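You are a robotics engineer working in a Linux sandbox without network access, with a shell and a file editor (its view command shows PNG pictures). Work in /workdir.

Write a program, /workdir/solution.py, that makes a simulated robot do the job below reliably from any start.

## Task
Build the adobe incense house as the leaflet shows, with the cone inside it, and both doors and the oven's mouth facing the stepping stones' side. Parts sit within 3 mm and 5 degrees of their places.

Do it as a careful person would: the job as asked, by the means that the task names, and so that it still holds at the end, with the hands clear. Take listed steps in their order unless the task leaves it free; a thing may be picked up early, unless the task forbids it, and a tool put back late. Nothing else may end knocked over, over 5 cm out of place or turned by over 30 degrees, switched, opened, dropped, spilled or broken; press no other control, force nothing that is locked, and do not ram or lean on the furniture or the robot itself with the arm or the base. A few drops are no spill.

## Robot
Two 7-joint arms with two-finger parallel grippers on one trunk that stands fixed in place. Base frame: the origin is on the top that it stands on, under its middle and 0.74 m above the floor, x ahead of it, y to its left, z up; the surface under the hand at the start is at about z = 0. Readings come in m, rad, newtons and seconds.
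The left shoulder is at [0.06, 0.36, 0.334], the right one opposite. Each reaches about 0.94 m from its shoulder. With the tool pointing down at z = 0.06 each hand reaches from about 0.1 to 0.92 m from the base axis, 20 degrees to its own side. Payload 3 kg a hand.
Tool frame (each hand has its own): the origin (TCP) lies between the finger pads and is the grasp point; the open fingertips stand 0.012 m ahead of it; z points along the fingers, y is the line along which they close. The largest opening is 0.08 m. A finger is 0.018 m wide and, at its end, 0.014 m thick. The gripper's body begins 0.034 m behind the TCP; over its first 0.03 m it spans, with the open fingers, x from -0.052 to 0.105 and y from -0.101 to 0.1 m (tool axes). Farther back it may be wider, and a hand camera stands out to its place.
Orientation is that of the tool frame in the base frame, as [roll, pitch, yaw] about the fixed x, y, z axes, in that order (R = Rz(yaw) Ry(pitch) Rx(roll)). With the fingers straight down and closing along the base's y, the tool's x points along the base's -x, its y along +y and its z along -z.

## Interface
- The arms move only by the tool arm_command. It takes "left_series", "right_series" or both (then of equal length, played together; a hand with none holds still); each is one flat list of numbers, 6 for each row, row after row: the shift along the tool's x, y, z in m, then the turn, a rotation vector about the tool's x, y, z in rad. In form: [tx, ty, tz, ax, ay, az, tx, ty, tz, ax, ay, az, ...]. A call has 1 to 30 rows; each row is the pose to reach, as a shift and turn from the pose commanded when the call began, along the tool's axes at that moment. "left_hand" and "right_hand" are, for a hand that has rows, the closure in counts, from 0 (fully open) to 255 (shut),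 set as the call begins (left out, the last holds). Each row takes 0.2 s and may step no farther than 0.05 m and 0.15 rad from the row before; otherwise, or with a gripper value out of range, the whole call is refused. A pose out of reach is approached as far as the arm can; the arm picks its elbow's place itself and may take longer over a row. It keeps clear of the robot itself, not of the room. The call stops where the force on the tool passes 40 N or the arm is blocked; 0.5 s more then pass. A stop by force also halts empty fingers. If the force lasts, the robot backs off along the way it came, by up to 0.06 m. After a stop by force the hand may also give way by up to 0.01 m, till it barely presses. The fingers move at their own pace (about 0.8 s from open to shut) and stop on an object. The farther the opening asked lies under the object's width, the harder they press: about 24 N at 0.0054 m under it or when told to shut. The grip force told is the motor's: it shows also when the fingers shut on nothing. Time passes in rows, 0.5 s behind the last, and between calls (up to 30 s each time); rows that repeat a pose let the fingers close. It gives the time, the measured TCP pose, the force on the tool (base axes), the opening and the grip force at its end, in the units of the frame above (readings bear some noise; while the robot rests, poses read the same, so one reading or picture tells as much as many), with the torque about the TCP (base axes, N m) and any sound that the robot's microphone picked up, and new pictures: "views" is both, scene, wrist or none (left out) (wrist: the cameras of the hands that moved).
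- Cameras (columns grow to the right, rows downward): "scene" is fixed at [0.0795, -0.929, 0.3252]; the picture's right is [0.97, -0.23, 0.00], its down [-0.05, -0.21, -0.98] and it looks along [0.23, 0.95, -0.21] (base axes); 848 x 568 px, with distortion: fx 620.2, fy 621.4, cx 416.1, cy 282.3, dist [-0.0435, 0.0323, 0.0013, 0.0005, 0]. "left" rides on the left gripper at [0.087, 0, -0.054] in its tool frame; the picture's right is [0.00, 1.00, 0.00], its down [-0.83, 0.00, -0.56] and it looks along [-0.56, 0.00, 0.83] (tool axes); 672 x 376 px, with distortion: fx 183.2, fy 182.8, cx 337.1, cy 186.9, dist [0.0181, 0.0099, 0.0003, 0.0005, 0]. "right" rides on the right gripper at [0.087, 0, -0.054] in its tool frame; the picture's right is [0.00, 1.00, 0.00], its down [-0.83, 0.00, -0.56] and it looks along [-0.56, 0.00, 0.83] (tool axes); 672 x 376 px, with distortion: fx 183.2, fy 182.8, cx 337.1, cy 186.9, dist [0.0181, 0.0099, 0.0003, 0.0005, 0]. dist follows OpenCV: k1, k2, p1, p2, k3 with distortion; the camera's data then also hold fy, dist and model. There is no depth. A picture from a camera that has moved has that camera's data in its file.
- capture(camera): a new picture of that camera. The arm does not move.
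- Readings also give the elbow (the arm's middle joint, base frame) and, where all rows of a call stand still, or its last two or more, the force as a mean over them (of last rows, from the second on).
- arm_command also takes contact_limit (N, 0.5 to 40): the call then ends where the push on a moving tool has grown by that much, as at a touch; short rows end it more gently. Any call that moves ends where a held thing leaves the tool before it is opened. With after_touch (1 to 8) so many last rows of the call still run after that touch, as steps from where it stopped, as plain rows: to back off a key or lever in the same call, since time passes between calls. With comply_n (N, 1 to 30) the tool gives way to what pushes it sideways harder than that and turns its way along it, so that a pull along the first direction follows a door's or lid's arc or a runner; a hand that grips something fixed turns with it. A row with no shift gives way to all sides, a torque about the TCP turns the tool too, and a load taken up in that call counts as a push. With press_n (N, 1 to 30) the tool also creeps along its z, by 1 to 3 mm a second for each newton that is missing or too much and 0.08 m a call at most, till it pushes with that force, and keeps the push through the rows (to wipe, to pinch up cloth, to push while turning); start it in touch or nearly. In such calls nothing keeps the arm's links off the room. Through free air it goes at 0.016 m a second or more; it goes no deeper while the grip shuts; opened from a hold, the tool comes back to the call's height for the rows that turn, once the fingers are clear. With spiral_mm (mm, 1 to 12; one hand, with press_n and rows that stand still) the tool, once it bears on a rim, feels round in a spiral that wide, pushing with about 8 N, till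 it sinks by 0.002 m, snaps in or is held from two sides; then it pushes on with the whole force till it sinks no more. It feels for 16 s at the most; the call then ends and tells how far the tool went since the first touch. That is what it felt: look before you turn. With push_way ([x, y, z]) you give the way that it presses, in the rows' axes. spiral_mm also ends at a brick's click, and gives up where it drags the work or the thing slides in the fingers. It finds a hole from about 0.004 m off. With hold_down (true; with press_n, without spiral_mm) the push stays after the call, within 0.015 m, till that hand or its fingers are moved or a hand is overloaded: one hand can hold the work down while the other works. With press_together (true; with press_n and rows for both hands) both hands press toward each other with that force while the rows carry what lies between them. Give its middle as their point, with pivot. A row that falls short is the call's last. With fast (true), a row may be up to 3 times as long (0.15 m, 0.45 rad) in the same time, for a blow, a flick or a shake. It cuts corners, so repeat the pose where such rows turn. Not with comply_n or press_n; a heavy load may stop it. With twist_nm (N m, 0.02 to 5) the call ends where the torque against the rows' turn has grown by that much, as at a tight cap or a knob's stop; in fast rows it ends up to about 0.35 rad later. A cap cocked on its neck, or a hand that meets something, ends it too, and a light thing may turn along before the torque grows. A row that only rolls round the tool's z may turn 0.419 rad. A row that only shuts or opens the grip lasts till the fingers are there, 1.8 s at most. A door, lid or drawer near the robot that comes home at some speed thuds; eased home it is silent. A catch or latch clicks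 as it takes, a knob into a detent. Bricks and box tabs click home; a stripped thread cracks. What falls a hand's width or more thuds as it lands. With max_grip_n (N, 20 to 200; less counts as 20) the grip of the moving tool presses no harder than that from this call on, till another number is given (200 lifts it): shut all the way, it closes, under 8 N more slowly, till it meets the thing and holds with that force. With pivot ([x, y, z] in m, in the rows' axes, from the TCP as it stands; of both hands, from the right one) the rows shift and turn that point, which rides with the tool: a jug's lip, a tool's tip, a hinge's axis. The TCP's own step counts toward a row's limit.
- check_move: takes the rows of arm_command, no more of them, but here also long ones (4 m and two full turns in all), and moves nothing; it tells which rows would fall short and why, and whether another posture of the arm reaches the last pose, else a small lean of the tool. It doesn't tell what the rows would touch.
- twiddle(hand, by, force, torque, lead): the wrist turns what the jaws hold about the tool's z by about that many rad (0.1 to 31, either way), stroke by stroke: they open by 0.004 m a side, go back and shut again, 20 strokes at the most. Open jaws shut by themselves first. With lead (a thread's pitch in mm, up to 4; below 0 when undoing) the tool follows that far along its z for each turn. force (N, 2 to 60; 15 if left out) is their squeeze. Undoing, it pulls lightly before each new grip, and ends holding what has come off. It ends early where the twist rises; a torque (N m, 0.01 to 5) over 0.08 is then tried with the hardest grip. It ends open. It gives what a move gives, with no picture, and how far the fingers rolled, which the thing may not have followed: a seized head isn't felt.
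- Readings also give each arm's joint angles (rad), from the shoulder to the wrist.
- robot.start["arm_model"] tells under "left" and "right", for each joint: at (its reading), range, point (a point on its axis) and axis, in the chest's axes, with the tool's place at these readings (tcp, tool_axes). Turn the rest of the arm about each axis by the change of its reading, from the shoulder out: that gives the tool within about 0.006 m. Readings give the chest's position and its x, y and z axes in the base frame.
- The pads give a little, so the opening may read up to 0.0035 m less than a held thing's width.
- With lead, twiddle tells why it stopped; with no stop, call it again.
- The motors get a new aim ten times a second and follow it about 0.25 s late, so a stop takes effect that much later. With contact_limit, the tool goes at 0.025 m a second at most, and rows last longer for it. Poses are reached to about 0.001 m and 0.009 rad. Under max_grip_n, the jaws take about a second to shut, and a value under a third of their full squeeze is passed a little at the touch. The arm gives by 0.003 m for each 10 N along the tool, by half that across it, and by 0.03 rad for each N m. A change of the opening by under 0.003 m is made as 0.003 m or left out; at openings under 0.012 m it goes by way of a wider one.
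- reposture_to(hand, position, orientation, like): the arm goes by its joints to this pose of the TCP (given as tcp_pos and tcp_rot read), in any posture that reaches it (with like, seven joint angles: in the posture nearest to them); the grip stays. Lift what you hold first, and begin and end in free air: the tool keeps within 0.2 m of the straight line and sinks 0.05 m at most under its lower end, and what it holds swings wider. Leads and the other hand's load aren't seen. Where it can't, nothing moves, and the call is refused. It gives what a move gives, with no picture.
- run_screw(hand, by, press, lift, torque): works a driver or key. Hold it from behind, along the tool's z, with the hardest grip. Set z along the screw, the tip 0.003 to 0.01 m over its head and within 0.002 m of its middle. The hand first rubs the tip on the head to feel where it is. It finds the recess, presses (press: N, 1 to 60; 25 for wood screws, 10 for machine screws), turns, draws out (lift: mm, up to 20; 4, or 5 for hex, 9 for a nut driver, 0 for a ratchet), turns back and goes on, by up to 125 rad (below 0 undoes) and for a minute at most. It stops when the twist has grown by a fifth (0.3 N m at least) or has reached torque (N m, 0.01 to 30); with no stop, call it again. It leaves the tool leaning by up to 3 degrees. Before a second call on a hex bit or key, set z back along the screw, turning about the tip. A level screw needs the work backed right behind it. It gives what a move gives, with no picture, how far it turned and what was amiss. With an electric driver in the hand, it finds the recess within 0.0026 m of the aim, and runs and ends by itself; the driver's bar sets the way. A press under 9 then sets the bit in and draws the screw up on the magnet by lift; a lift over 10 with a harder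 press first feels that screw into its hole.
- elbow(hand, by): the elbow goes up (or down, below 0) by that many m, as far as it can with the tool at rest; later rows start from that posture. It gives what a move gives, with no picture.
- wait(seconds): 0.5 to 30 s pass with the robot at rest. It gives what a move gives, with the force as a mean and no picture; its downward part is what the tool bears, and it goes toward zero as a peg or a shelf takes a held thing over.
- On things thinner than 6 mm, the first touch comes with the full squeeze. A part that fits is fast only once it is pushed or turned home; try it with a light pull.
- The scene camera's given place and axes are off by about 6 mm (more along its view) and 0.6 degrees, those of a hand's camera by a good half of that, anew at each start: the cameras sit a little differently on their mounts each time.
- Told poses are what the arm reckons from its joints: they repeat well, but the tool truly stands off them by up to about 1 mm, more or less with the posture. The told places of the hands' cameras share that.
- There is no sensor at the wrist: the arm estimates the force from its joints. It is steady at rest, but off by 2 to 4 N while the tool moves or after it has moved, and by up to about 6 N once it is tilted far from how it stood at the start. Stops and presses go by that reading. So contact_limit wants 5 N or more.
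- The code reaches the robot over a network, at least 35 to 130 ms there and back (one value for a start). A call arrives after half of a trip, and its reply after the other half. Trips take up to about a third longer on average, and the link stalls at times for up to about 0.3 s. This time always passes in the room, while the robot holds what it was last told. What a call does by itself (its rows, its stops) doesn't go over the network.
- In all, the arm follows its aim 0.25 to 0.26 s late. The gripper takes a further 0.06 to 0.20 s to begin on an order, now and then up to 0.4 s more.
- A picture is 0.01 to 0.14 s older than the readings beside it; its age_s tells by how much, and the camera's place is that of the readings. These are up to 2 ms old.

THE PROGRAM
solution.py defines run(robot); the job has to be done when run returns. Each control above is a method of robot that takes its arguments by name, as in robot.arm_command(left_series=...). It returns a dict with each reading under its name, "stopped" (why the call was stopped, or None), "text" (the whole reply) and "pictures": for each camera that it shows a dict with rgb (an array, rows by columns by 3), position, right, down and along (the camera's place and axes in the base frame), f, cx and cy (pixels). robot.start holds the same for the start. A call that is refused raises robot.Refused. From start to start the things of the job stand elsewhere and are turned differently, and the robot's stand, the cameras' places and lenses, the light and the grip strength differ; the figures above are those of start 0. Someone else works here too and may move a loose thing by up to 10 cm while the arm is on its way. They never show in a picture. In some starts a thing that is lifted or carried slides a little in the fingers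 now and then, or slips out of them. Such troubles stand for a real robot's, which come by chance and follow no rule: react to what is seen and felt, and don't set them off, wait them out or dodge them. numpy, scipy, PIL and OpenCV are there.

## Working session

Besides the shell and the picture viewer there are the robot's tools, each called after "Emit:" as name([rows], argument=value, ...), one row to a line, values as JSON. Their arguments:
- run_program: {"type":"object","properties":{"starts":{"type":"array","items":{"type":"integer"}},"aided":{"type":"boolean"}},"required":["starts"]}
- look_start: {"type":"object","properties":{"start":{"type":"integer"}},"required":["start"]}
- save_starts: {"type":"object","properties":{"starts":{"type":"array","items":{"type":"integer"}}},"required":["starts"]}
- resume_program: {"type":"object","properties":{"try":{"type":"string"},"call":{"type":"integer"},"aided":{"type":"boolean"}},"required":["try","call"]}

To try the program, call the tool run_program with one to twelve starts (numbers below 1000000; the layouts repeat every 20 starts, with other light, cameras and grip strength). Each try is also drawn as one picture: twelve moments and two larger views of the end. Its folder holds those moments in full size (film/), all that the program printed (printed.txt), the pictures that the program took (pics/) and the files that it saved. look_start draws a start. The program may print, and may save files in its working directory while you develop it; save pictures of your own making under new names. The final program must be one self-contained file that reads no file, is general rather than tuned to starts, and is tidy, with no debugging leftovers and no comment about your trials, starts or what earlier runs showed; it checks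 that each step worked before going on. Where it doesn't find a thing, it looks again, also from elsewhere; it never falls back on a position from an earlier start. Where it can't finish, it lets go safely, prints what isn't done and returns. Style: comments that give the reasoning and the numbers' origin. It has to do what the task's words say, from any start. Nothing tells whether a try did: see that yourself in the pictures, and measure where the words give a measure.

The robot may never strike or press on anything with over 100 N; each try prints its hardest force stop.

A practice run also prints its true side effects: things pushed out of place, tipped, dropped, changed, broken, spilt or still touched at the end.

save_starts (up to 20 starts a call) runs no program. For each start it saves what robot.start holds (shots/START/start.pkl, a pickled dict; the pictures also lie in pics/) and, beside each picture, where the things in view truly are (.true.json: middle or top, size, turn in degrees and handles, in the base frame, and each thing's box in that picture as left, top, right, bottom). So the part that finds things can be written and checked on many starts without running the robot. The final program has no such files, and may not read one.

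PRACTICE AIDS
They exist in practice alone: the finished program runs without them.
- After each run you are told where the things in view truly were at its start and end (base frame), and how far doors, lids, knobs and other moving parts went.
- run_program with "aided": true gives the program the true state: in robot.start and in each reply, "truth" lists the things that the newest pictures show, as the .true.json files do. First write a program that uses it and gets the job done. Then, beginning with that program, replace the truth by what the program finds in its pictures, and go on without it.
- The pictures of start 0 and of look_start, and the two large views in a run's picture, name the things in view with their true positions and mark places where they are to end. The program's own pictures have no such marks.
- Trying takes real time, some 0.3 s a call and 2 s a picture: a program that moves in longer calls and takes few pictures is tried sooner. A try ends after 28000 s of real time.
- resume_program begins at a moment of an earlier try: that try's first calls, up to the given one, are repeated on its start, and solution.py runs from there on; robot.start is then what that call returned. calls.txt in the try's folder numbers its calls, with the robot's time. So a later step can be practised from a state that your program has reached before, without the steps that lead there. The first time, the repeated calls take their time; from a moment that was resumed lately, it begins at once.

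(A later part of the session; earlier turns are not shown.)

```bash
cd /workdir && cat src/e_find.py
```

```text
# ----------------------------------------------------------------------------
# Finding things
# ----------------------------------------------------------------------------

# A patch is there if this share of it has its colour: the doors are thin teal frames.
PATCH_SHARE = {"teal": 0.04, "soot": 0.15}


class Overview:
    """A view redrawn without distortion, so that a level plane maps to it by a homography."""

    def __init__(self, view):
        self.view = view
        self.lens = np.array([[view.focal[0], 0, view.middle[0]], [0, view.focal[1], view.middle[1]], [0, 0, 1]])
        self.size = view.rgb.shape[1::-1]
        self.tones = cv2.undistort(view.tones, self.lens, view.distortion)
        self.filled = cv2.undistort(np.ones(view.rgb.shape[:2], np.float32), self.lens, view.distortion) > 0.99
        self.covers = {}

    def cover(self, things):
        """A picture of the height at which each sight line meets one of these things."""
        view, (width, height) = self.view, self.size
        pixels = np.mgrid[:height // 4, :width // 4][::-1].reshape(2, -1).T * 4 + 1.5
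        rays = unit(np.c_[(pixels - view.middle) / view.focal, np.ones(len(pixels))]) @ view.camera[:3, :3].T
        depth = np.full(len(rays), np.inf)
        for thing in things + BODY + hand_things(view.tool, view.opening):
            key = id(thing.shape), thing.at.tobytes()
            if key not in self.covers:
                self.covers[key] = cast([thing], view.eye, rays)[0].astype(np.float32)
            depth = np.minimum(depth, self.covers[key])
        heights = np.where(np.isfinite(depth), view.eye[2] + rays[:, 2] * np.minimum(depth, 9), -1)
        heights = ndimage.maximum_filter(np.where(rays[:, 2] < -0.1, heights, 1).reshape(height // 4, width // 4), 3)
        return np.where(self.filled, cv2.resize(heights, self.size, interpolation=cv2.INTER_NEAREST), 1).astype(np.float32)

    def level(self, image, xs, ys, z, outside):
        """What the image shows at the cells of a level grid."""
        grid = np.array([[xs[1] - xs[0], 0, xs[0]], [0, ys[1] - ys[0], ys[0]], [0, 0, z], [0, 0, 1]])
        homography = self.lens @ inverse(self.view.camera)[:3] @ grid
        return cv2.warpPerspective(image, homography, (len(xs), len(ys)), None,
                                   cv2.INTER_LINEAR | cv2.WARP_INVERSE_MAP, borderValue=outside)


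def level_weights(overviews, covers, xs, ys, z):
    """How much each view counts at the cells of a level grid: the nearer the more, and nothing where it is blocked."""
    weights = []
    for overview, cover in zip(overviews, covers):
        eye, along = overview.view.eye, overview.view.camera[:3, 2]
        dx, dy, dz = np.float32(xs - eye[0])[None], np.float32(ys - eye[1])[:, None], z - eye[2]
        clear = (overview.level(cover, xs, ys, z, 1) < z) & (dx * along[0] + dy * along[1] + dz * along[2] > 0.01)
        weights.append(clear * 0.3 ** 2 / np.maximum(dx ** 2 + dy ** 2 + dz ** 2, 0.15 ** 2))
    return np.float32(weights)


def level_scores(overviews, weights, maps, xs, ys, z):
    """How well each cell suits the inside of a thing whose colour the maps show, and the air beside it.

    A point inside a thing has its colour from every side; a point just beside it has
    another colour from at least one side."""
    shares = np.array([overview.level(image, xs, ys, z, 0) for overview, image in zip(overviews, maps)])
    inside = (shares * weights).sum(0) / (weights.sum(0) + 0.15 * np.sqrt(len(overviews)))
    return np.float32([inside, np.where(weights.any(0), 1 - np.where(weights > 0, shares, 1).min(0), 0.7)])


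def section(things, z, half, cell):
    """The colours of some things where a level plane cuts them, on a square grid of cells."""
    axis = np.arange(-half, half + 1) * cell
    points = np.stack(np.broadcast_arrays(axis[None], axis[:, None], z), -1)
    colours = np.full(points.shape[:2], "", "U8")
    for thing in things:
        own = apply(inverse(thing.at), points)
        for piece in thing.shape.pieces:
            near = ((own >= piece.points.min(0)) & (own <= piece.points.max(0))).all(-1)
            near[near] = (own[near] @ piece.planes[:, :3].T + piece.planes[:, 3]).max(1) < 0
            colours[near] = piece.colour
    return colours


def propose(overviews, things, others, area, turns, count=3):
    """The likeliest places (score, pose) in an area (x0, x1, y0, y1) for a rigid group of things.

    Four level sections through the group are scored at every place and turn."""
    points = np.vstack([thing.points for thing in things])
    radius = np.linalg.norm(points[:, :2], axis=1).max()
    cell = 3 * MM if radius < 80 * MM else 5 * MM
    half = int((radius + 10 * MM) / cell) + 1
    xs, ys = (np.arange(low - half * cell, high + half * cell, cell) for low, high in (area[:2], area[2:]))
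    covers = [overview.cover(others) for overview in overviews]
    size = [fft.next_fast_len(len(axis), True) for axis in (ys, xs)]
    maps, layers = {}, []
    for z in points[:, 2].min() + np.ptp(points[:, 2]) * np.array([0.18, 0.3, 0.65, 0.95]):
        weights = level_weights(overviews, covers, xs, ys, z)
        # The section is cut three times finer than the grid, so that thin things keep their weight.
        colours = section(things, z, 3 * half + 1, cell / 3)
        for colour in sorted(set(np.unique(colours)) & set(COLOURS)):
            if colour not in maps:
                maps[colour] = [np.float32(membership(colour, overview.tones)) for overview in overviews]
            scores = level_scores(overviews, weights, maps[colour], xs, ys, z)
            away = ndimage.distance_transform_edt(colours != colour) * cell / 3
            masks = [cv2.blur(np.float32(mask), (3, 3)) for mask in (away == 0, (away > 2 * MM) & (away < 9 * MM))]
            share = (away == 0).sum() / np.isin(colours, list(COLOURS)).sum()
            layers.append((min(1, 0.15 + share), fft.rfft2(scores, size), masks))
    best = np.zeros((len(ys) - 2 * half, len(xs) - 2 * half))
    best_turn = np.zeros_like(best)
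    for turn in turns:
        matrix = cv2.getRotationMatrix2D((3 * half + 1.0,) * 2, -turn / DEG, 1)
        total = 0
        for weight, spectra, masks in layers:
            kernels = np.array([cv2.warpAffine(mask, matrix, mask.shape)[1::3, 1::3] for mask in masks])
            kernels /= kernels.sum((1, 2), keepdims=True) + 1e-6
            means = fft.irfft2(spectra * fft.rfft2(kernels, size).conj(), size)
            total = total + weight * np.log(means[:, :best.shape[0], :best.shape[1]].prod(0) + 0.1)
        total = np.exp(total / sum(layer[0] for layer in layers)) - 0.1
        best_turn[total > best] = turn
        best = np.maximum(best, total)
    found = []
    for _ in range(count):
        row, column = np.unravel_index(best.argmax(), best.shape)
        found.append((best[row, column], flat_pose(xs[column + half], ys[row + half], best_turn[row, column])))
        cv2.circle(best, (int(column), int(row)), min(half, int(50 * MM / cell)), 0, -1)
    return found


def colour_match(views, things, others):
    """For each colour of the things: how many pixels should show it, and the share that do."""
    tally = {}
    for view in views:
        pixels = view.project(np.vstack([thing.points for thing in things]))
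        low, high = np.maximum(pixels.min(0), 1), np.minimum(pixels.max(0), np.array(view.rgb.shape[1::-1]) - 2)
        if (high - low).min() < 2:
            continue
        step = max(1.0, np.sqrt(np.prod(high - low) / 2500))
        pixels = np.mgrid[low[0]:high[0]:step, low[1]:high[1]:step].reshape(2, -1).T
        _, index, colours = cast(things + others + BODY + hand_things(view.tool, view.opening), view.eye, view.rays(pixels))
        own = (index >= 0) & (index < len(things))
        for colour in set(colours[own]) & set(COLOURS):
            shares = membership(colour, sample(view.tones, pixels[own & (colours == colour)]))
            tally[colour] = tally.get(colour, 0) + np.array([len(shares), shares.sum()]) * step ** 2
    return {colour: (area, matched / area) for colour, (area, matched) in tally.items()}


def nearest_views(views, things, others, count):
    """The views that show the most of the things' outlines."""
    centre = np.mean([thing.centre for thing in things], axis=0)
    views = [view for view in views if view.inside(view.project(centre), -60)]
    shown = [sum(len(visible_outline(view, thing, others, 6)[0]) for thing in things) for view in views]
    return [views[number] for number in np.argsort(shown)[::-1][:count] if shown[number] > 2]


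def settle(views, things, others, slack=5 * MM, reaches=(6, 4, 2.5, 2)):
    """Fit a group that rests on something level; gives the share of its outline that is borne out."""
    freedom = Freedom(things, flat_pose(*things[0].centre[:2]), (slack, slack, 0.6 * MM), (0, 0, 8 * DEG))
    if views:
        fit(views, [freedom], others, reaches)
    return freedom.support if views and freedom.seen >= 12 else 0.0


def locate(overviews, things, others, area, turns, sketch=None, count=5):
    """The group at its best-supported place in the area, and that support.

    The true place has at least 70 % of its outline on edges; look-alikes stay well under that."""
    views = [overview.view for overview in overviews]
    best = None, 0.0
    proposals = propose(overviews, sketch or things, others, area, turns, count)
    for score, at in proposals:
        if score < max(0.2, 0.65 * proposals[0][0]) or best[1] > 0.75:
            break
        trial = [thing.moved(at @ thing.at) for thing in things]
        support = settle(nearest_views(views, trial, others, 5), trial, others)
        if support > best[1]:
            best = trial, support
    return best


def heading_margin(views, thing, others, ways):
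    """Turn the thing to the best of so many headings that look alike; gives the lead of that one.

    A door's teal or the mouth's black counts for a heading where it shows and against it where
    it is missing. Without such a patch the outline decides, point by point."""
    turns = np.arange(ways) * 2 * np.pi / ways
    patches = {piece.colour for piece in thing.shape.pieces} & set(PATCH_SHARE)
    scores = np.zeros(ways)
    for number, turn in enumerate(turns):
        trial = thing.moved(thing.at @ flat_pose(0, 0, turn))
        if patches:
            scores[number] = sum(area * (share - PATCH_SHARE[colour])
                                 for colour, (area, share) in colour_match(views, [trial], others).items() if colour in patches)
            continue
        for view in views:
            outline = visible_outline(view, trial, others, 1.5)
            if len(outline[0]):
                scores[number] += (measure_edges(view, trial, outline, 1.5)[2] - 0.4) @ np.where(outline[4], 1, 0.4)
    best = scores.argmax()
    thing.at = thing.at @ flat_pose(0, 0, turns[best])
    return scores[best] - scores[np.abs(wrap(turns - turns[best])) > 45 * DEG].max()
```

```bash
cd /workdir && cat src/f_arm.py src/g_plan.py
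```

```text
# ----------------------------------------------------------------------------
# The arms
# ----------------------------------------------------------------------------

class Trouble(Exception):
    """A step did not go as planned; the message tells what was seen or felt."""


FINGERS_DOWN = np.diag([-1.0, 1.0, -1.0, 1.0])
FULL_OPENING = 0.08
RISE = np.array([0, 0, 1.0, 0, 0, 0])


def stance(x, y, z, heading=0.0, pitch=0.0, roll=0.0):
    """A pose of the tool. With no pitch or roll the fingers point straight down.

    The heading is the way the hand's camera looks, and counts whole turns of the wrist.
    Pitch swings the fingers that way, roll swings them along their closing line."""
    return np.array([x, y, z, heading, pitch, roll], float)


def tool_at(at):
    return pose(at[:3], Rotation.from_euler("ZYX", at[3:] * (1, -1, 1)).as_rotvec()) @ FINGERS_DOWN


def stance_of(tool, near):
    """The stance of a tool pose, with the heading that lies nearest to `near`."""
    axes = tool @ FINGERS_DOWN
    heading = near + wrap(np.arctan2(axes[1, 0], axes[0, 0]) - near)
    return stance(*tool[:3, 3], heading, np.arcsin(np.clip(axes[2, 0], -1, 1)), np.arctan2(axes[2, 1], axes[2, 2]))


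def raised(at, height, lean=0.0):
    """The stance brought up to a height, along a line that leans as pitched fingers would."""
    back = -np.tan(lean)
    return at + max(height - at[2], 0) * stance(back * np.cos(at[3]), back * np.sin(at[3]), 1)


def likeness(stances, other):
    """1 for the same stance, falling to nothing over the distance in which an arm's reach can differ."""
    return np.exp(-(((stances - other) / (0.04, 0.04, 0.04, 0.45, 0.25, 0.25)) ** 2).sum(-1))


def steps_along(start, waypoints, step, turn, holds=0):
    """Stances along straight legs, no more than `step` and `turn` apart, repeated at corners and at the end."""
    found = []
    for end, following in zip(waypoints, list(waypoints[1:]) + [waypoints[-1]]):
        change = end - start
        count = int(max(np.linalg.norm(change[:3]) / step, np.linalg.norm(change[3:]) / turn)) + 1
        found += [start + change * number / count for number in range(1, count + 1)]
        if unit(change[:3]) @ unit((following - end)[:3]) < 0.8:
            found += [end] * holds
        start = end
    return found


class Arm:
    """Every move is reckoned from the measured pose, which takes out the arm's steady error."""

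    def __init__(self, robot, hand):
        self.robot, self.hand, self.side = robot, hand, SIDE[hand]
        self.reply = robot.start
        self.mount = Mount(robot.start, hand)
        # Out of the other arm's way, 80 mm above the leaflets, and turned to the middle of the headings in use.
        self.home = stance(0.44, 0.72 * self.side, 0.36, -70 * DEG * self.side)
        self.setbacks = []  # Stances at which something has gone wrong.

    @property
    def tool(self):
        return tool_pose(self.reply, self.hand)

    @property
    def opening(self):
        return self.reply[self.hand + "_grip_width"]

    @property
    def stance(self):
        return self.stance_for(self.tool)

    def easiest_heading(self, point):
        """By the arm's model the wrist turns 164 degrees either way from here."""
        x, y = point[:2] - SHOULDER[self.hand]
        return np.arctan2(y, x) - self.side * 45 * DEG

    def stance_for(self, tool):
        return stance_of(tool, self.easiest_heading(tool[:2, 3] - 0.207 * tool[:2, 2]))

    def strain(self, at):
        """A rough cost of how near a stance lies to the ends of the joints' ranges; infinite beyond them."""
        heading, pitch, roll = at[3:]
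        # By the arm's model the last joint lies 0.207 m behind the fingers and 0.088 m beside the wrist,
        # which can be 0.21 to 0.72 m from the shoulder; a swivelled elbow gains a little more.
        fingers = np.array([np.sin(pitch) * np.cos(heading), np.sin(pitch) * np.sin(heading), -np.cos(pitch)])
        joint = at[:3] - 0.207 * fingers
        twist = abs(heading - self.easiest_heading(joint))
        joint -= (*SHOULDER[self.hand], 0.334)
        outward = joint * (1, 1, 0)
        reach = np.linalg.norm(joint - 0.088 * unit(outward - fingers * (fingers @ outward)))
        if not 0.15 < reach < 0.7 or twist > 170 * DEG or abs(roll) > 15 * DEG or abs(pitch) > 62 * DEG:
            return np.inf
        return (max(0.28 - reach, 0) / 0.02 + max(reach - 0.55, 0) / 0.05 + max(twist - 125 * DEG, 0) / (12 * DEG)
                + twist / (360 * DEG) + abs(pitch) / (12 * DEG) + sum(2.5 * likeness(at, other) for other in self.setbacks))

    def series(self, stances):
        rows, turn = [], np.zeros(3)
        for at in stances:
            change = inverse(self.tool) @ tool_at(at)
            short = Rotation.from_matrix(change[:3, :3]).as_rotvec()
            # Past half a turn the rotation vector has to grow on, or the wrist would go round the other way.
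            turn = min((short, short - 2 * np.pi * unit(short)), key=lambda option: np.linalg.norm(option - turn))
            rows += [*change[:3, 3], *turn]
        return {self.hand + "_series": [float(value) for value in rows]}

    def can_follow(self, waypoints):
        for step in (0.1, 0.15, 0.2, 0.3):
            rows = steps_along(self.stance, waypoints, step, 4 * step)
            if len(rows) <= 30:
                break
        try:
            reply = self.robot.check_move(**self.series(rows))
        except self.robot.Refused as refusal:
            print(f"The {self.hand} arm's way cannot be checked: {refusal}")
            return False
        if self.hand + " hand would fall short" in reply: show_check(self.hand, rows, reply)  # DEV
        return self.hand + " hand would fall short" not in reply

    def play(self, rows, **options):
        """Run through the rows; gives the reason if the arm stopped on the way."""
        for first in range(0, len(rows), 24):
            part = rows[first:first + 24]
            self.reply = self.robot.arm_command(**self.series(part), **options)
            if self.reply["stopped"]:
                return self.reply["stopped"]
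            miss = stance_of(self.tool, part[-1][3]) - part[-1]
            if np.linalg.norm(miss[:3]) > 7 * MM or np.linalg.norm(miss[3:]) > 0.035:
                print("short", show(part[-1]), show(self.stance), self.reply["text"][-330:])  # DEV
                self.setbacks.append(rows[-1])
                raise Trouble(f"the {self.hand} arm fell short of its aim")
        return None

    def go(self, *waypoints, step=0.04):
        """Through free air. The arm runs a row late, so corners are held for two more rows."""
        stopped = self.play(steps_along(self.stance, waypoints, step, 0.11, 2))
        if stopped:
            raise Trouble(f"the {self.hand} arm stopped: {stopped}")

    def trim(self, at):
        """Close in on a stance. The joints stick and slip, so half a millimetre is the best to hope for."""
        for _ in range(3):
            miss = self.stance - at
            if np.linalg.norm(miss[:2]) < 0.5 * MM and abs(miss[2]) < 0.7 * MM and np.linalg.norm(miss[3:]) < 0.4 * DEG:
                break
            self.go(at)
        print("     trim", show(self.stance - at))  # DEV

    def feel(self, at, step):
        """Move with care, `step` to a row; tells whether the hand met something on the way."""
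        # 7 N is just above the error of the arm's force reading.
        stopped = self.play(steps_along(self.stance, [at], step, 0.05, 1), contact_limit=7)
        print("     feel", show(self.stance - at), bool(stopped), self.reply[self.hand + "_wrist_force"], self.opening)  # DEV
        return bool(stopped)

    def grip(self, opening):
        closure = int(round(255 * (1 - opening / FULL_OPENING)))
        self.reply = self.robot.arm_command(**{self.hand + "_series": [0.0] * 6, self.hand + "_hand": closure})

    def look(self):
        self.reply = self.robot.wait(seconds=0.5)
        return View({**self.reply, "pictures": self.robot.capture(camera=self.hand)["pictures"]}, self.hand, self.mount)

    def settle_home(self):
        """Go to the home pose by the joints, which also puts a wandering elbow back in its place.

        The shoulder is wound so that the elbow is upright once the arm has swung in to the work."""
        angles = Rotation.from_matrix(tool_at(self.home)[:3, :3]).as_euler("xyz")
        try:
            self.reply = self.robot.reposture_to(hand=self.hand, position=self.home[:3].tolist(), orientation=angles.tolist(),
                                                 like=[0.48, -0.25, -1.16, 2.1, -0.25, 1.16, -1.79])
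        except self.robot.Refused as refusal:
            print(f"The {self.hand} arm keeps its posture: {refusal}")
        print("     posture", self.hand, self.reply[self.hand + "_joint angles"])  # DEV


# ----------------------------------------------------------------------------
# Planning: grasps, clearances and routes
# ----------------------------------------------------------------------------

def in_corridor(at, farthest):
    """The stance, moved out from the arms' feet and the mast, and back to `farthest` from the leaflets."""
    nearest = 0.35 - 0.18 * min(((abs(at[1]) - 0.36) / 0.3) ** 2, 1)
    return stance(np.clip(at[0], nearest, farthest), *at[1:])


class Obstacles:
    """Fixed things, the robot's own body and the table, to measure clearances against."""

    def __init__(self, things):
        self.solids = [(apply(thing.at, piece.points), piece.planes @ inverse(thing.at))
                       for thing in things + KEEP_OUT for piece in thing.shape.pieces]
        self.low = np.array([points.min(0) for points, _ in self.solids])
        self.high = np.array([points.max(0) for points, _ in self.solids])

    def gap(self, things, least=20 * MM, table=True):
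        """The least clearance of some things, up to `least`. Face planes give a safe lower bound."""
        for thing in things:
            for piece in thing.shape.pieces:
                points = apply(thing.at, piece.points)
                if table:
                    least = min(least, points[:, 2].min())
                apart = np.maximum(self.low - points.max(0), points.min(0) - self.high).max(1)
                for number in np.nonzero(apart < least)[0]:
                    other_points, other_planes = self.solids[number]
                    planes = piece.planes @ inverse(thing.at)
                    least = min(least, max(apart[number],
                                           ((points @ other_planes[:, :3].T).min(0) + other_planes[:, 3]).max(),
                                           ((other_points @ planes[:, :3].T).min(0) + planes[:, 3]).max()))
        return least

    def crowding(self, at, opening, lean=0.0, part=None, finger_margin=1 * MM):
        """The cost of coming down to a stance: 0 with room to spare, infinite with none.

        The fingers may touch the part, the rest of the hand may not."""
        finger_gap, hand_gap = 4 * MM, 16 * MM
        for rise in (0, 0.012, 0.03, 0.055, 0.085):
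            tool = tool_at(raised(at, at[2] + rise, lean))
            palm, *fingers = hand_things(tool, opening)
            rest = [palm, Thing("hand", FITTINGS, tool)]
            finger_gap, hand_gap = self.gap(fingers, finger_gap), self.gap(rest, hand_gap)
            if part and not rise:
                hand_gap = Obstacles([part]).gap(rest, hand_gap)
            if finger_gap < finger_margin or hand_gap < 4 * MM:
                return np.inf
        return (4 * MM - finger_gap) / (1.5 * MM) + (16 * MM - hand_gap) / (4 * MM)

    def routes(self, start, end, opening, load=None):
        """Clear ways up, across and down again, lowest first. The load is a thing in the tool's frame."""
        def gap(at):
            tool = tool_at(at)
            carried = [load.moved(tool @ load.at)] if load else []
            return self.gap(hand_things(tool, opening) + [Thing("hand", FITTINGS, tool)] + carried)

        needed = max(0.8 * min(gap(start), gap(end)), 3 * MM)
        # At 0.18 m a carried wall clears the house; at 0.34 m it clears the leaflets.
        for height, farthest, slanting in itertools.product((0.18, 0.25, 0.34), (1.0, 0.36), (True, False)):
            first, last = raised(start, height), raised(end, height)
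            way = [in_corridor(at, farthest) for at in [first] + steps_along(first, [last], 0.15, 1.2)]
            if slanting and np.allclose([way[0], way[-1]], [first, last]):
                continue
            if not slanting:
                way = [first] + way + [last]
            checked = steps_along(start, way + [end], 0.02, 0.15) if slanting else steps_along(first, way, 0.02, 0.15)
            if all(gap(at) > needed for at in checked):
                way = [start] + way + [end]
                yield [at for before, at in zip(way, way[1:]) if not np.allclose(before, at)] or [end]


class Grasp:
    """The tool's pose in a part's frame, the width held, and the openings before and after."""

    def __init__(self, kind, x, floor, heading, pitch, width, spare, cost):
        # The finger's end is 12 mm ahead of the tool's origin and reaches 9.3 mm to each side.
        tip = 12 * np.array([abs(np.sin(pitch)), np.cos(pitch)]) + 9.3 * np.array([np.cos(pitch), abs(np.sin(pitch))])
        # At a beam's end the fingers reach no farther in than upright ones would. Laid far over, they
        # reach just past the part's middle, which keeps the hand off what it leans away from.
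        reach = 9.3 if abs(x) > 40 else tip[0] if -40 * DEG < pitch < 28 * DEG else 6.5
        back = np.sign(pitch) * (tip[0] - reach)
        self.tool = tool_at(stance((x - back * np.cos(heading)) * MM, -back * np.sin(heading) * MM, (floor + tip[1]) * MM,
                                   heading, pitch))
        # A pitched hand comes and goes along its fingers.
        self.lean = pitch if abs(pitch) > 20 * DEG and "wall" not in kind else 0.0
        self.width = width * MM
        self.wide = (width + 2 * spare) * MM
        # Between two beams there is room only for the least step that the jaws can make.
        self.loose = (width + (3.3 if spare < 6 else 6)) * MM
        self.cost = cost

    def hover(self, at):
        """The stance for a first look: fingertips above every loose part, and well above this stance."""
        return raised(at, max(0.11, at[2] + 0.045), self.lean)


ANY_WAY, TWO_WAYS, CROSSWAYS = range(0, 360, 15), (0, 180), (90, 270)
# A pad may lie right across the oven's mouth, but not on one edge of it.
OVEN_WAYS = [angle for angle in ANY_WAY if angle % 180 not in (15, 165)]
WALL_HOLDS = [(0, 37, TWO_WAYS, 10, 6, 0), (0, 52, TWO_WAYS, 10, 6, 3)]
# Where to hold each part: x, height of the fingertips, headings, width, the spare room for each finger on the
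# way down (mm, degrees), and a cost. The free holds keep the fingertips a millimetre or more above the rim of
# the part's seat; the dear ones are for getting a part out of a tight spot.
HOLDS = {
    "holder": [(0, 8.5, ANY_WAY, 32.2, 10, 0), (0, 3.5, ANY_WAY, 32.2, 5, 4)],
    "cone": [(0, 10, ANY_WAY, 14.6, 10, 0), (0, 4, ANY_WAY, 14.6, 5, 4)],
    "door wall": WALL_HOLDS,
    "plain wall": WALL_HOLDS,
    "short wall": WALL_HOLDS + [(0, 45, CROSSWAYS, 54, 5, 4)],
    # Beside a short wall there is no room for a finger, but the beams' ends stand out of the house.
    # A beam that points away from the camera is mostly hidden by the fingers.
    "beam": [(0, 2.5, TWO_WAYS, 10, 5, 0), (49, 1, [0], 10, 5, 0), (-49, 1, [180], 10, 5, 0),
             (49, 1, [180], 10, 5, 2), (-49, 1, [0], 10, 5, 2)],
    "roof": [(BLOCK_AT[0], 10.5, range(0, 360, 90), 18, 8, 0), (0, 1.5, TWO_WAYS, 54, 6, 4)],
    "room": [(0, 12.5, CROSSWAYS, 42, 10, 0), (0, 21.5, TWO_WAYS, 36, 10, 0), (0, 21.5, CROSSWAYS, 42, 5, 2)],
    "chimney": [(0, 7, ANY_WAY, 22.2, 10, 0), (0, 18, ANY_WAY, 21.4, 5, 3)],
    "oven": [(0, 9.5, OVEN_WAYS, 41.8, 10, 0), (0, 16, OVEN_WAYS, 41.8, 5, 3)],
    "cactus": [(0, 42, TWO_WAYS, 13, 10, 0), (0, 60, range(0, 360, 30), 13, 6, 5)],
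}
# The steepest pitches are for parts close to an arm's foot. Negative ones tip the camera up, out of the way.
GRASPS = {kind: [Grasp(kind, x, floor, heading * DEG, pitch * DEG, width, spare, cost)
                 for x, floor, headings, width, spare, cost in holds
                 for heading in headings for pitch in (0, -12, 12, -18, 18, -24, 24, 30, -36, 36, -45, -53)]
          for kind, holds in HOLDS.items()}


def pick_options(arms, part, obstacles):
    """(cost, arm, grasp, stance) for each way to take the part where it stands."""
    options = []
    for grasp in GRASPS[part.name]:
        stances = [(arm, arm.stance_for(part.at @ grasp.tool)) for arm in arms]
        strains = [max(arm.strain(at), arm.strain(grasp.hover(at))) for arm, at in stances]
        if min(strains) < np.inf:
            crowding = obstacles.crowding(stances[0][1], grasp.wide, grasp.lean, part)
            options += [(grasp.cost + crowding + strain, arm, grasp, at) for strain, (arm, at) in zip(strains, stances)]
    return [option for option in options if option[0] < np.inf]


class Placing:
    """The costs of setting a part down at any of some goals, each given as (own cost, pose)."""

    def __init__(self, goals, obstacles):
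        self.goals, self.obstacles, self.known = goals, obstacles, {}

    def options(self, arm, hold, opening):
        """(cost, goal's number, stance) for an arm whose tool is at `hold` in the part's frame."""
        for number, (own_cost, goal) in enumerate(self.goals):
            tool = goal @ hold
            # For a round part many holds and goals come to the same tool pose.
            key = arm.hand, opening, (tool.round(4) + 0.0).tobytes()
                at = arm.stance_for(tool)
                cost = max(arm.strain(at), arm.strain(at + 0.06 * RISE))
                # Opening fingers may just brush a neighbouring beam, which has play in its notches.
                self.known[key] = cost + (self.obstacles.crowding(at, opening, finger_margin=-0.9 * MM) if cost < np.inf else 0), at
            cost, at = self.known[key]
            if cost < np.inf:
                yield own_cost + cost, number, at


class Attempts:
    """Options by rising cost. One that proves out of reach makes those with like stances dearer."""

    def __init__(self, costs, limit):
        self.costs, self.limit = np.array(costs, float), limit

    def __iter__(self):
        for _ in range(self.limit):
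            if np.isfinite(self.costs).any():
                self.last = self.costs.argmin()
                self.costs[self.last] = np.inf
                yield self.last

    def shun(self, arms, stances, hopeless=True):
        share = np.array([arm is arms[self.last] for arm in arms]) * likeness(np.array(stances), stances[self.last])
        self.costs += np.where(hopeless & (share > 0.9999), np.inf, 2 * share)


def plan_transfer(arms, parts, goals, world):
    """The part, arm, grasp and route to it, such that the arm can then also set it on one of the goals."""
    placing = Placing(goals, Obstacles(world.apart_from(parts if len(parts) == 1 else [])))
    obstacles = {part: Obstacles(world.apart_from([part])) for part in parts}
    picks = [(*option, part) for part in parts for option in pick_options(arms, part, obstacles[part])]
    # Where there are many goals, one of the cheapest holds will suit one of them.
    options = [(cost + more + abs(place[3] - pick[3]) / np.pi, part, arm, grasp, pick, place)
               for cost, arm, grasp, pick, part in sorted(picks, key=lambda option: option[0])[:6000 // max(len(goals), 1)]
               for more, _, place in placing.options(arm, grasp.tool, grasp.loose)]
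    if not options:
        return None
    costs, _, users, _, picks, places = zip(*options)
    attempts, approaches = Attempts(costs, 70), {}
    for number in attempts:
        cost, part, arm, grasp, pick, place = options[number]
        load, lift = part.moved(inverse(grasp.tool)), pick + part.lift * RISE
        top = grasp.hover(lift)
        if (part, arm, grasp) not in approaches:
            way = next(obstacles[part].routes(arm.stance, grasp.hover(pick), grasp.wide), None)
            leaving = [load.moved(tool_at(at) @ load.at) for at in steps_along(lift, [top], 8 * MM, 1)]
            clear = way and obstacles[part].gap(leaving) > 1 * MM and arm.can_follow(way + [pick, lift, top])
            approaches[part, arm, grasp] = way if clear else None
        way = approaches[part, arm, grasp]
        if not way:
            attempts.shun(users, picks)
            continue
        onward = next(obstacles[part].routes(top, over_place(load, place, world), grasp.width, load), None)
        if onward and arm.can_follow(way + onward + [place]):
            print("  plan", part.name, arm.hand, f"cost {cost:.1f}", show(pick), show(place), len(way), len(onward), f"{onward[-2][2]:.2f}")  # DEV
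            return part, arm, grasp, way
        attempts.shun(users, places, hopeless=False)
    return None


def over_place(load, place, world):
    """The stance for a first look at a place: with the load above the whole house, which may have been moved."""
    foot = (tool_at(place) @ load.at)[2, 3]
    top = max(item.points[:, 2].max() for item in world.group(world.plinth))
    return place + max(top - foot + 12 * MM, 45 * MM) * RISE


def plan_look(arms, thing, side, world):
    """An arm and its route to a close view of one side (a base-frame angle) of a thing, or None."""
    obstacles = Obstacles(world.apart_from([]))
    options = []
    for arm, off, (distance, height), pitch in itertools.product(
            arms, (0, -20, 20, -40, 40, -60, 60), ((0.09, 0.085), (0.1, 0.11), (0.12, 0.14), (0.13, 0.18)), (0, 20, -20)):
        angle = side + off * DEG
        eye = np.r_[thing.centre[:2] + distance * np.array([np.cos(angle), np.sin(angle)]), height]
        tool = tool_at(stance(0, 0, 0, angle + np.pi, pitch * DEG))
        tool[:3, 3] = eye - (tool @ arm.mount.told)[:3, 3]
        at = arm.stance_for(tool)
        cost = max(arm.strain(at), arm.strain(raised(at, 0.11))) + abs(off) / 15 + height / 0.025
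        if cost < np.inf and cast([thing] + world.apart_from([thing]) + BODY, eye, unit(thing.centre - eye)[None])[1][0] == 0:
            options.append((cost + 2 * obstacles.crowding(at, FULL_OPENING, finger_margin=3.9 * MM), arm, at))
    attempts = Attempts([option[0] for option in options], 15)
    for number in attempts:
        cost, arm, at = options[number]
        way = next(obstacles.routes(arm.stance, raised(at, 0.11), FULL_OPENING), None)
        if way and arm.can_follow(way + [at]):
            print("  look plan", thing.name, arm.hand, f"cost {cost:.1f}", show(at))  # DEV
            return arm, way + [at]
        attempts.shun(*list(zip(*options))[1:])
    return None
```

```bash
cd /workdir && cat src/h_world.py
```

```text
# ----------------------------------------------------------------------------
# What is on the table, and where each part belongs
# ----------------------------------------------------------------------------

WORK_AREA = (0.0, 0.62, -0.56, 0.55)
FREE_LIFT = 12 * MM
# Parts whose outline fits at several headings, though only one of them is right.
LOOK_ALIKE_WAYS = {"door wall": 2, "roof": 2, "room": 4, "oven": 24, "cactus": 2}
# The things to find, large ones first, and what lies in the slots of each (kind, x, y, z in mm).
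INVENTORY = [("leaflet", []), ("leaflet", []), ("plinth", []),
             ("rack", [("door wall", 0, -44, 9), ("plain wall", 0, 0, 9), ("short wall", -36, 44, 9), ("short wall", 36, 44, 9)]),
             ("board", [("beam", 0, y, 14) for y in (-38, 0, 38)]),
             ("barrel", []), ("roof", []), ("room", []), ("cactus", []), ("oven", []), ("holder", []), ("chimney", []), ("cone", [])]
# A leaflet is found by its lower edge: paper on one side, table on the other.
LEAFLET_FOOT = Shape([block((-24, 24), (-235, 235), (0, 4), "table"), block((0, 25), (-210, 210), (0, 4), "cream")])
# Beyond the work area stand other kits, which are not looked at.
UNSURVEYED = [Thing("unsurveyed", Shape([block((0, 900), ys, (0, 120), "")]), np.eye(4)) for ys in ((-900, -590), (590, 900))]


class Seat:
    """A place in the house: the pose in the plinth's frame, and how deep the part sinks in there.

    Guides are the parts that bound it along the plinth's x and y. They have play of their own,
    so the seat goes with them."""

    def __init__(self, name, kind, at, z, depth, turn=0, guides=((), ())):
        self.name, self.kind, self.depth, self.guides = name, kind, depth * MM, guides
        self.at = flat_pose(at[0] * MM, at[1] * MM, turn * DEG, z * MM)
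        ways = 24 if kind in ROUND else 1 if kind in LOOK_ALIKE_WAYS else 2
        self.turns = [flat_pose(0, 0, 2 * np.pi * way / ways) for way in range(ways)]


def in_house(x, y):
    return HOUSE_AT[0] + x, HOUSE_AT[1] + y


LONG_WALLS, SHORT_WALLS = ("door wall", "plain wall"), ("left wall", "right wall")
# The leaflet's steps, in its order. In the 14 mm plinth the slots are 6 mm deep, the round recesses 7 mm.
SEATS = [
    Seat("incense holder", "holder", HOUSE_AT, 7, 7),
    Seat("incense cone", "cone", HOUSE_AT, 15, 8, guides=(["incense holder"],) * 2),
    Seat("door wall", "door wall", in_house(0, -33), 8, 6),
    Seat("plain wall", "plain wall", in_house(0, 33), 8, 6),
    Seat("left wall", "short wall", in_house(-51, 0), 8, 66.7, 90),
    Seat("right wall", "short wall", in_house(51, 0), 8, 66.7, 90),
    Seat("left beam", "beam", in_house(-26, 0), 54, 20.7, 90, (LONG_WALLS, ())),
    Seat("right beam", "beam", in_house(26, 0), 54, 20.7, 90, (LONG_WALLS, ())),
    Seat("middle beam", "beam", in_house(0, 0), 54, 20.7, 90, (LONG_WALLS, ())),
    Seat("flat roof", "roof", HOUSE_AT, 64, 10.7, guides=(SHORT_WALLS, LONG_WALLS)),
    Seat("upper room", "room", in_house(*BLOCK_AT), 70.4, 14.2, guides=(["flat roof"],) * 2),
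    Seat("chimney pot", "chimney", in_house(*SPIGOT_AT), 70.4, 9.3, guides=(["flat roof"],) * 2),
    # The oven before the cactus, which would be in the hand's way.
    Seat("dome oven", "oven", OVEN_AT, 7, 7),
    Seat("cactus", "cactus", CACTUS_AT, 7, 7),
]


class Item(Thing):
    """A thing of the job, and what is known of it."""

    def __init__(self, kind, at, base=None):
        super().__init__(kind, SHAPES[kind], at)
        self.base = base  # The item that it stands on and moves with.
        self.level = at[2, 3]  # The height of what it stands on.
        self.found = False
        self.in_doubt = False  # It may have left its base.
        self.lift = FREE_LIFT  # How far it has to go straight up before it is free.
        self.views = []  # The views that show it where it is now.
        self.heading_known = kind not in LOOK_ALIKE_WAYS


class World:
    def __init__(self):
        self.items, self.seated, self.views = [], {}, []
        for kind, riders in INVENTORY:
            base = Item(kind, np.eye(4))
            self.items += [base] + [Item(name, pose(np.array(at) * MM), base) for name, *at in riders]
        self.plinth = next(item for item in self.items if item.name == "plinth")

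    def apart_from(self, things):
        return [item for item in self.items if item.found and item not in things] + UNSURVEYED

    def group(self, base):
        return [base] + [item for item in self.items if item.base is base]

    def loose(self, kind):
        """The parts of a kind that are yet to be placed; one that sits badly in the house comes before all others."""
        parts = [item for item in self.items if item.name == kind and item.found and item not in self.seated.values()]
        return [part for part in parts if part.base is self.plinth] or parts

    def goal(self, seat):
        """Where the seat is now, in the base frame."""
        at = seat.at.copy()
        for axis, guides in enumerate(seat.guides):
            shifts = [(inverse(self.plinth.at) @ self.seated[other.name].at - other.at)[axis, 3]
                      for other in SEATS if other.name in guides]
            at[axis, 3] += np.mean(shifts) if shifts else 0
        return self.plinth.at @ at

    def goals(self, seat):
        return [(0, self.goal(seat) @ turn) for turn in seat.turns]

    def is_bare(self, views, part, at):
        """Whether the views show nothing but table where the part would stand, and round it."""
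        radius = part.shape.radius / MM + 12
        patch = Thing("patch", Shape([turned([(radius, 0), (radius, 0.5)], "shaded table", sides=12)]), at)
        area, share = colour_match(views, [patch], self.apart_from([])).get("shaded table", (0, 0))
        return area > 100 and share > 0.8

    def free_spots(self, part):
        """Goals (cost, pose) on open table; turned as in the house, the part is easiest to take on from there."""
        obstacles = Obstacles(self.apart_from([]))
        radius = part.shape.radius / MM
        probe = Shape([turned([(radius, 0), (radius, 10)], "", sides=12)])
        ranked = []
        for x, y in itertools.product(np.arange(0.2, 0.45, 0.02), np.arange(-0.32, 0.46, 0.02)):
            room = obstacles.gap([Thing("probe", probe, flat_pose(x, y))], 70 * MM, table=False)
            if room > 25 * MM:
                ranked.append(((70 * MM - room) / (20 * MM) + np.hypot(x - 0.32, y / 2) / 0.08, x, y))
        spots = []
        for cost, x, y in sorted(ranked):
            if len(spots) < 7 and all(np.hypot(x - a, y - b) > 0.07 for _, a, b in spots):
                spots += [(cost, x, y)] * int(self.is_bare(self.views, part, flat_pose(x, y)))
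        yaw = yaw_of(self.plinth.at)
        return [(cost + abs(turn) / 45 * (part.name in LOOK_ALIKE_WAYS), flat_pose(x, y, yaw + turn * DEG))
                for cost, x, y in spots for turn in range(-180, 180, 30)]

    def misfit(self, seat, part):
        """How far a part is off its seat: the distance and the angle."""
        offs = [inverse(self.plinth.at @ seat.at @ turn) @ part.at for turn in seat.turns]
        centre = part.shape.centre
        off = min(offs, key=lambda matrix: abs(yaw_of(matrix)))
        angle = tilt_of(off) if part.name in ROUND else Rotation.from_matrix(off[:3, :3]).magnitude()
        return np.linalg.norm(apply(off, centre) - centre), angle

    def update(self, views, held=None):
        """Check all that is known against new views, and search them for the rest."""
        self.views = views
        overviews = [Overview(view) for view in views]
        groups = [self.group(item) for item in self.items if item.base is None and item is not held]
        for group in groups:
            if group[0].found and not self.still_there(views, group):
                print("  not where it was:", group[0].name)  # DEV
                for item in group:
                    item.found = False
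        for group in groups:
            if not group[0].found:
                self.search(overviews, group)
        for item in self.items:
            if item.in_doubt and item.found and item.base and not self.still_there(views, [item]):
                print("  has left its base:", item.name)  # DEV
                item.found, item.base = False, None
                self.search(overviews, [item])
            item.in_doubt = False
        self.seated = {name: part for name, part in self.seated.items() if part.base is self.plinth}

    def still_there(self, views, group):
        trial, others = [item.moved(item.at) for item in group], self.apart_from(group)
        showing = nearest_views(views, trial, others, 5)
        if not showing or group[0].name == "leaflet":
            return True
        if settle(showing, trial, others) < 0.62:
            return False
        for item, fitted in zip(group, trial):
            item.at = fitted.at
        return True

    def search(self, overviews, group):
        base = group[0]
        level = flat_pose(*base.at[:2, 3], yaw_of(base.at)) if len(group) > 1 else base.at
        template, others = [item.moved(inverse(level) @ item.at) for item in group], self.apart_from(group)
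        if base.name == "leaflet":
            # A leaflet is only to be kept clear of, so a poorer fit will do.
            needed = 0.45
            trial, support = locate(overviews, template, others, (0.35, 0.62, -0.9, 0.4), np.arange(-15, 16, 3) * DEG,
                                    [Thing("leaflet", LEAFLET_FOOT, np.eye(4))])
        else:
            needed = 0.66
            turns = [0] if base.name in ROUND + ("oven",) else np.arange(0, 360, 10) * DEG
            trial, support = locate(overviews, template, others, WORK_AREA, turns)
        print("  search", base.name, f"{support:.2f}", show(trial[0].at) if trial else None)  # DEV
        if support < needed:
            return
        for item, fitted in zip(group, trial):
            item.at, item.found = fitted.at, True
            item.views = [overview.view for overview in overviews]
            item.heading_known = item.name not in LOOK_ALIKE_WAYS or item in self.seated.values()
        base.level, base.lift = 0.0, FREE_LIFT

    def judge_heading(self, part):
        """Turn the part to the heading that its views bear out; tells whether they leave no doubt."""
        others = self.apart_from([part])
        views = nearest_views(part.views, [part], others, 6)
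        margin = heading_margin(views, part, others, LOOK_ALIKE_WAYS[part.name])
        settle(views, [part], others)
        print("  heading", part.name, f"{margin:.0f}", show(part.at))  # DEV
        # Wrong headings lead by up to 5, from noise alone.
        return margin > 14

    def measure(self, views, part, with_heading=True):
        """Fit a standing part to close views."""
        before = part.at
        part.at = pose((0, 0, part.level - before[2, 3])) @ before
        freedom = Freedom([part], part.at, (5 * MM, 5 * MM, 0.7 * MM), (0, 0, 8 * DEG * with_heading))
        fit(views, [freedom], self.apart_from([part]))
        record("measure " + part.name, views[-1], self, [freedom])  # DEV
        if freedom.support < 0.6:
            part.at, part.in_doubt = before, True
            raise Trouble(f"the {part.name} is not where it was seen")

    def measure_house(self, view, without=None):
        """Fit the plinth and all on it to a view, and make sure that each large part is still there."""
        house = [item for item in self.group(self.plinth) if item is not without]
        whole = Freedom(house, self.plinth.at, (3 * MM, 3 * MM, 1 * MM), np.array([0.3, 0.3, 2]) * DEG)
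        before = [item.at for item in house]
        fit([view], [whole], self.apart_from(house))
        record("house", view, self, [whole])  # DEV
        if whole.support < 0.6:
            for item, at in zip(house, before):
                item.at = at
            raise Trouble("the plinth is not where it was seen")
        for part in house[1:]:
            outline = visible_outline(view, part, self.apart_from([part]))
            # Chance edges bear out up to half of an outline; a true one has over 80 %.
            if len(outline[0]) > 100 and np.mean(measure_edges(view, part, outline, 2.5)[2] > 0) < 0.6:
                part.in_doubt = True
                raise Trouble(f"the {part.name} is no longer in its place")

    def measure_guides(self, view, seat):
        guides = [self.seated[name] for name in sorted({name for names in seat.guides for name in names})]
        if guides:
            freedoms = [Freedom([guide], guide.at, (0.4 * MM, 0.4 * MM, 0), (0, 0, 0.4 * DEG)) for guide in guides]
            fit([view], freedoms, self.apart_from(guides), (2.5, 2))
            record("guides", None, self, freedoms)  # DEV

    def wall_spread(self, view):
        """How far out the top of each long wall leans from the house's middle."""
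        walls = [self.seated[name] for name in LONG_WALLS]
        trials = [wall.moved(wall.at) for wall in walls]
        freedoms = [Freedom([trial], trial.at @ pose((0, 0, 6 * MM)), (0, 0, 0), (3 * DEG, 0, 0)) for trial in trials]
        fit([view], freedoms, self.apart_from(walls))
        tops = [apply(inverse(self.plinth.at) @ trial.at, (0, 0, 66 * MM)) for trial in trials]
        return np.abs(np.array(tops)[:, 1] - HOUSE_AT[1] * MM)

    def check_surroundings(self, view, part):
        """Someone may have moved a neighbour, perhaps into the hand's way."""
        for base in self.items:
            if base.found and base.base is None and base is not part and base.name not in ("leaflet", "barrel"):
                group = self.group(base)
                area, share = max(colour_match([view], group, self.apart_from(group)).values(), default=(0, 1))
                if area > 150 and share < 0.6: print(f"     neighbour {base.name} {area:.0f} {share:.2f}")  # DEV
                if area > 150 and share < 0.15 and np.linalg.norm(base.centre - view.eye) < 0.35:
                    raise Trouble(f"the {base.name} is not where it was seen")
```

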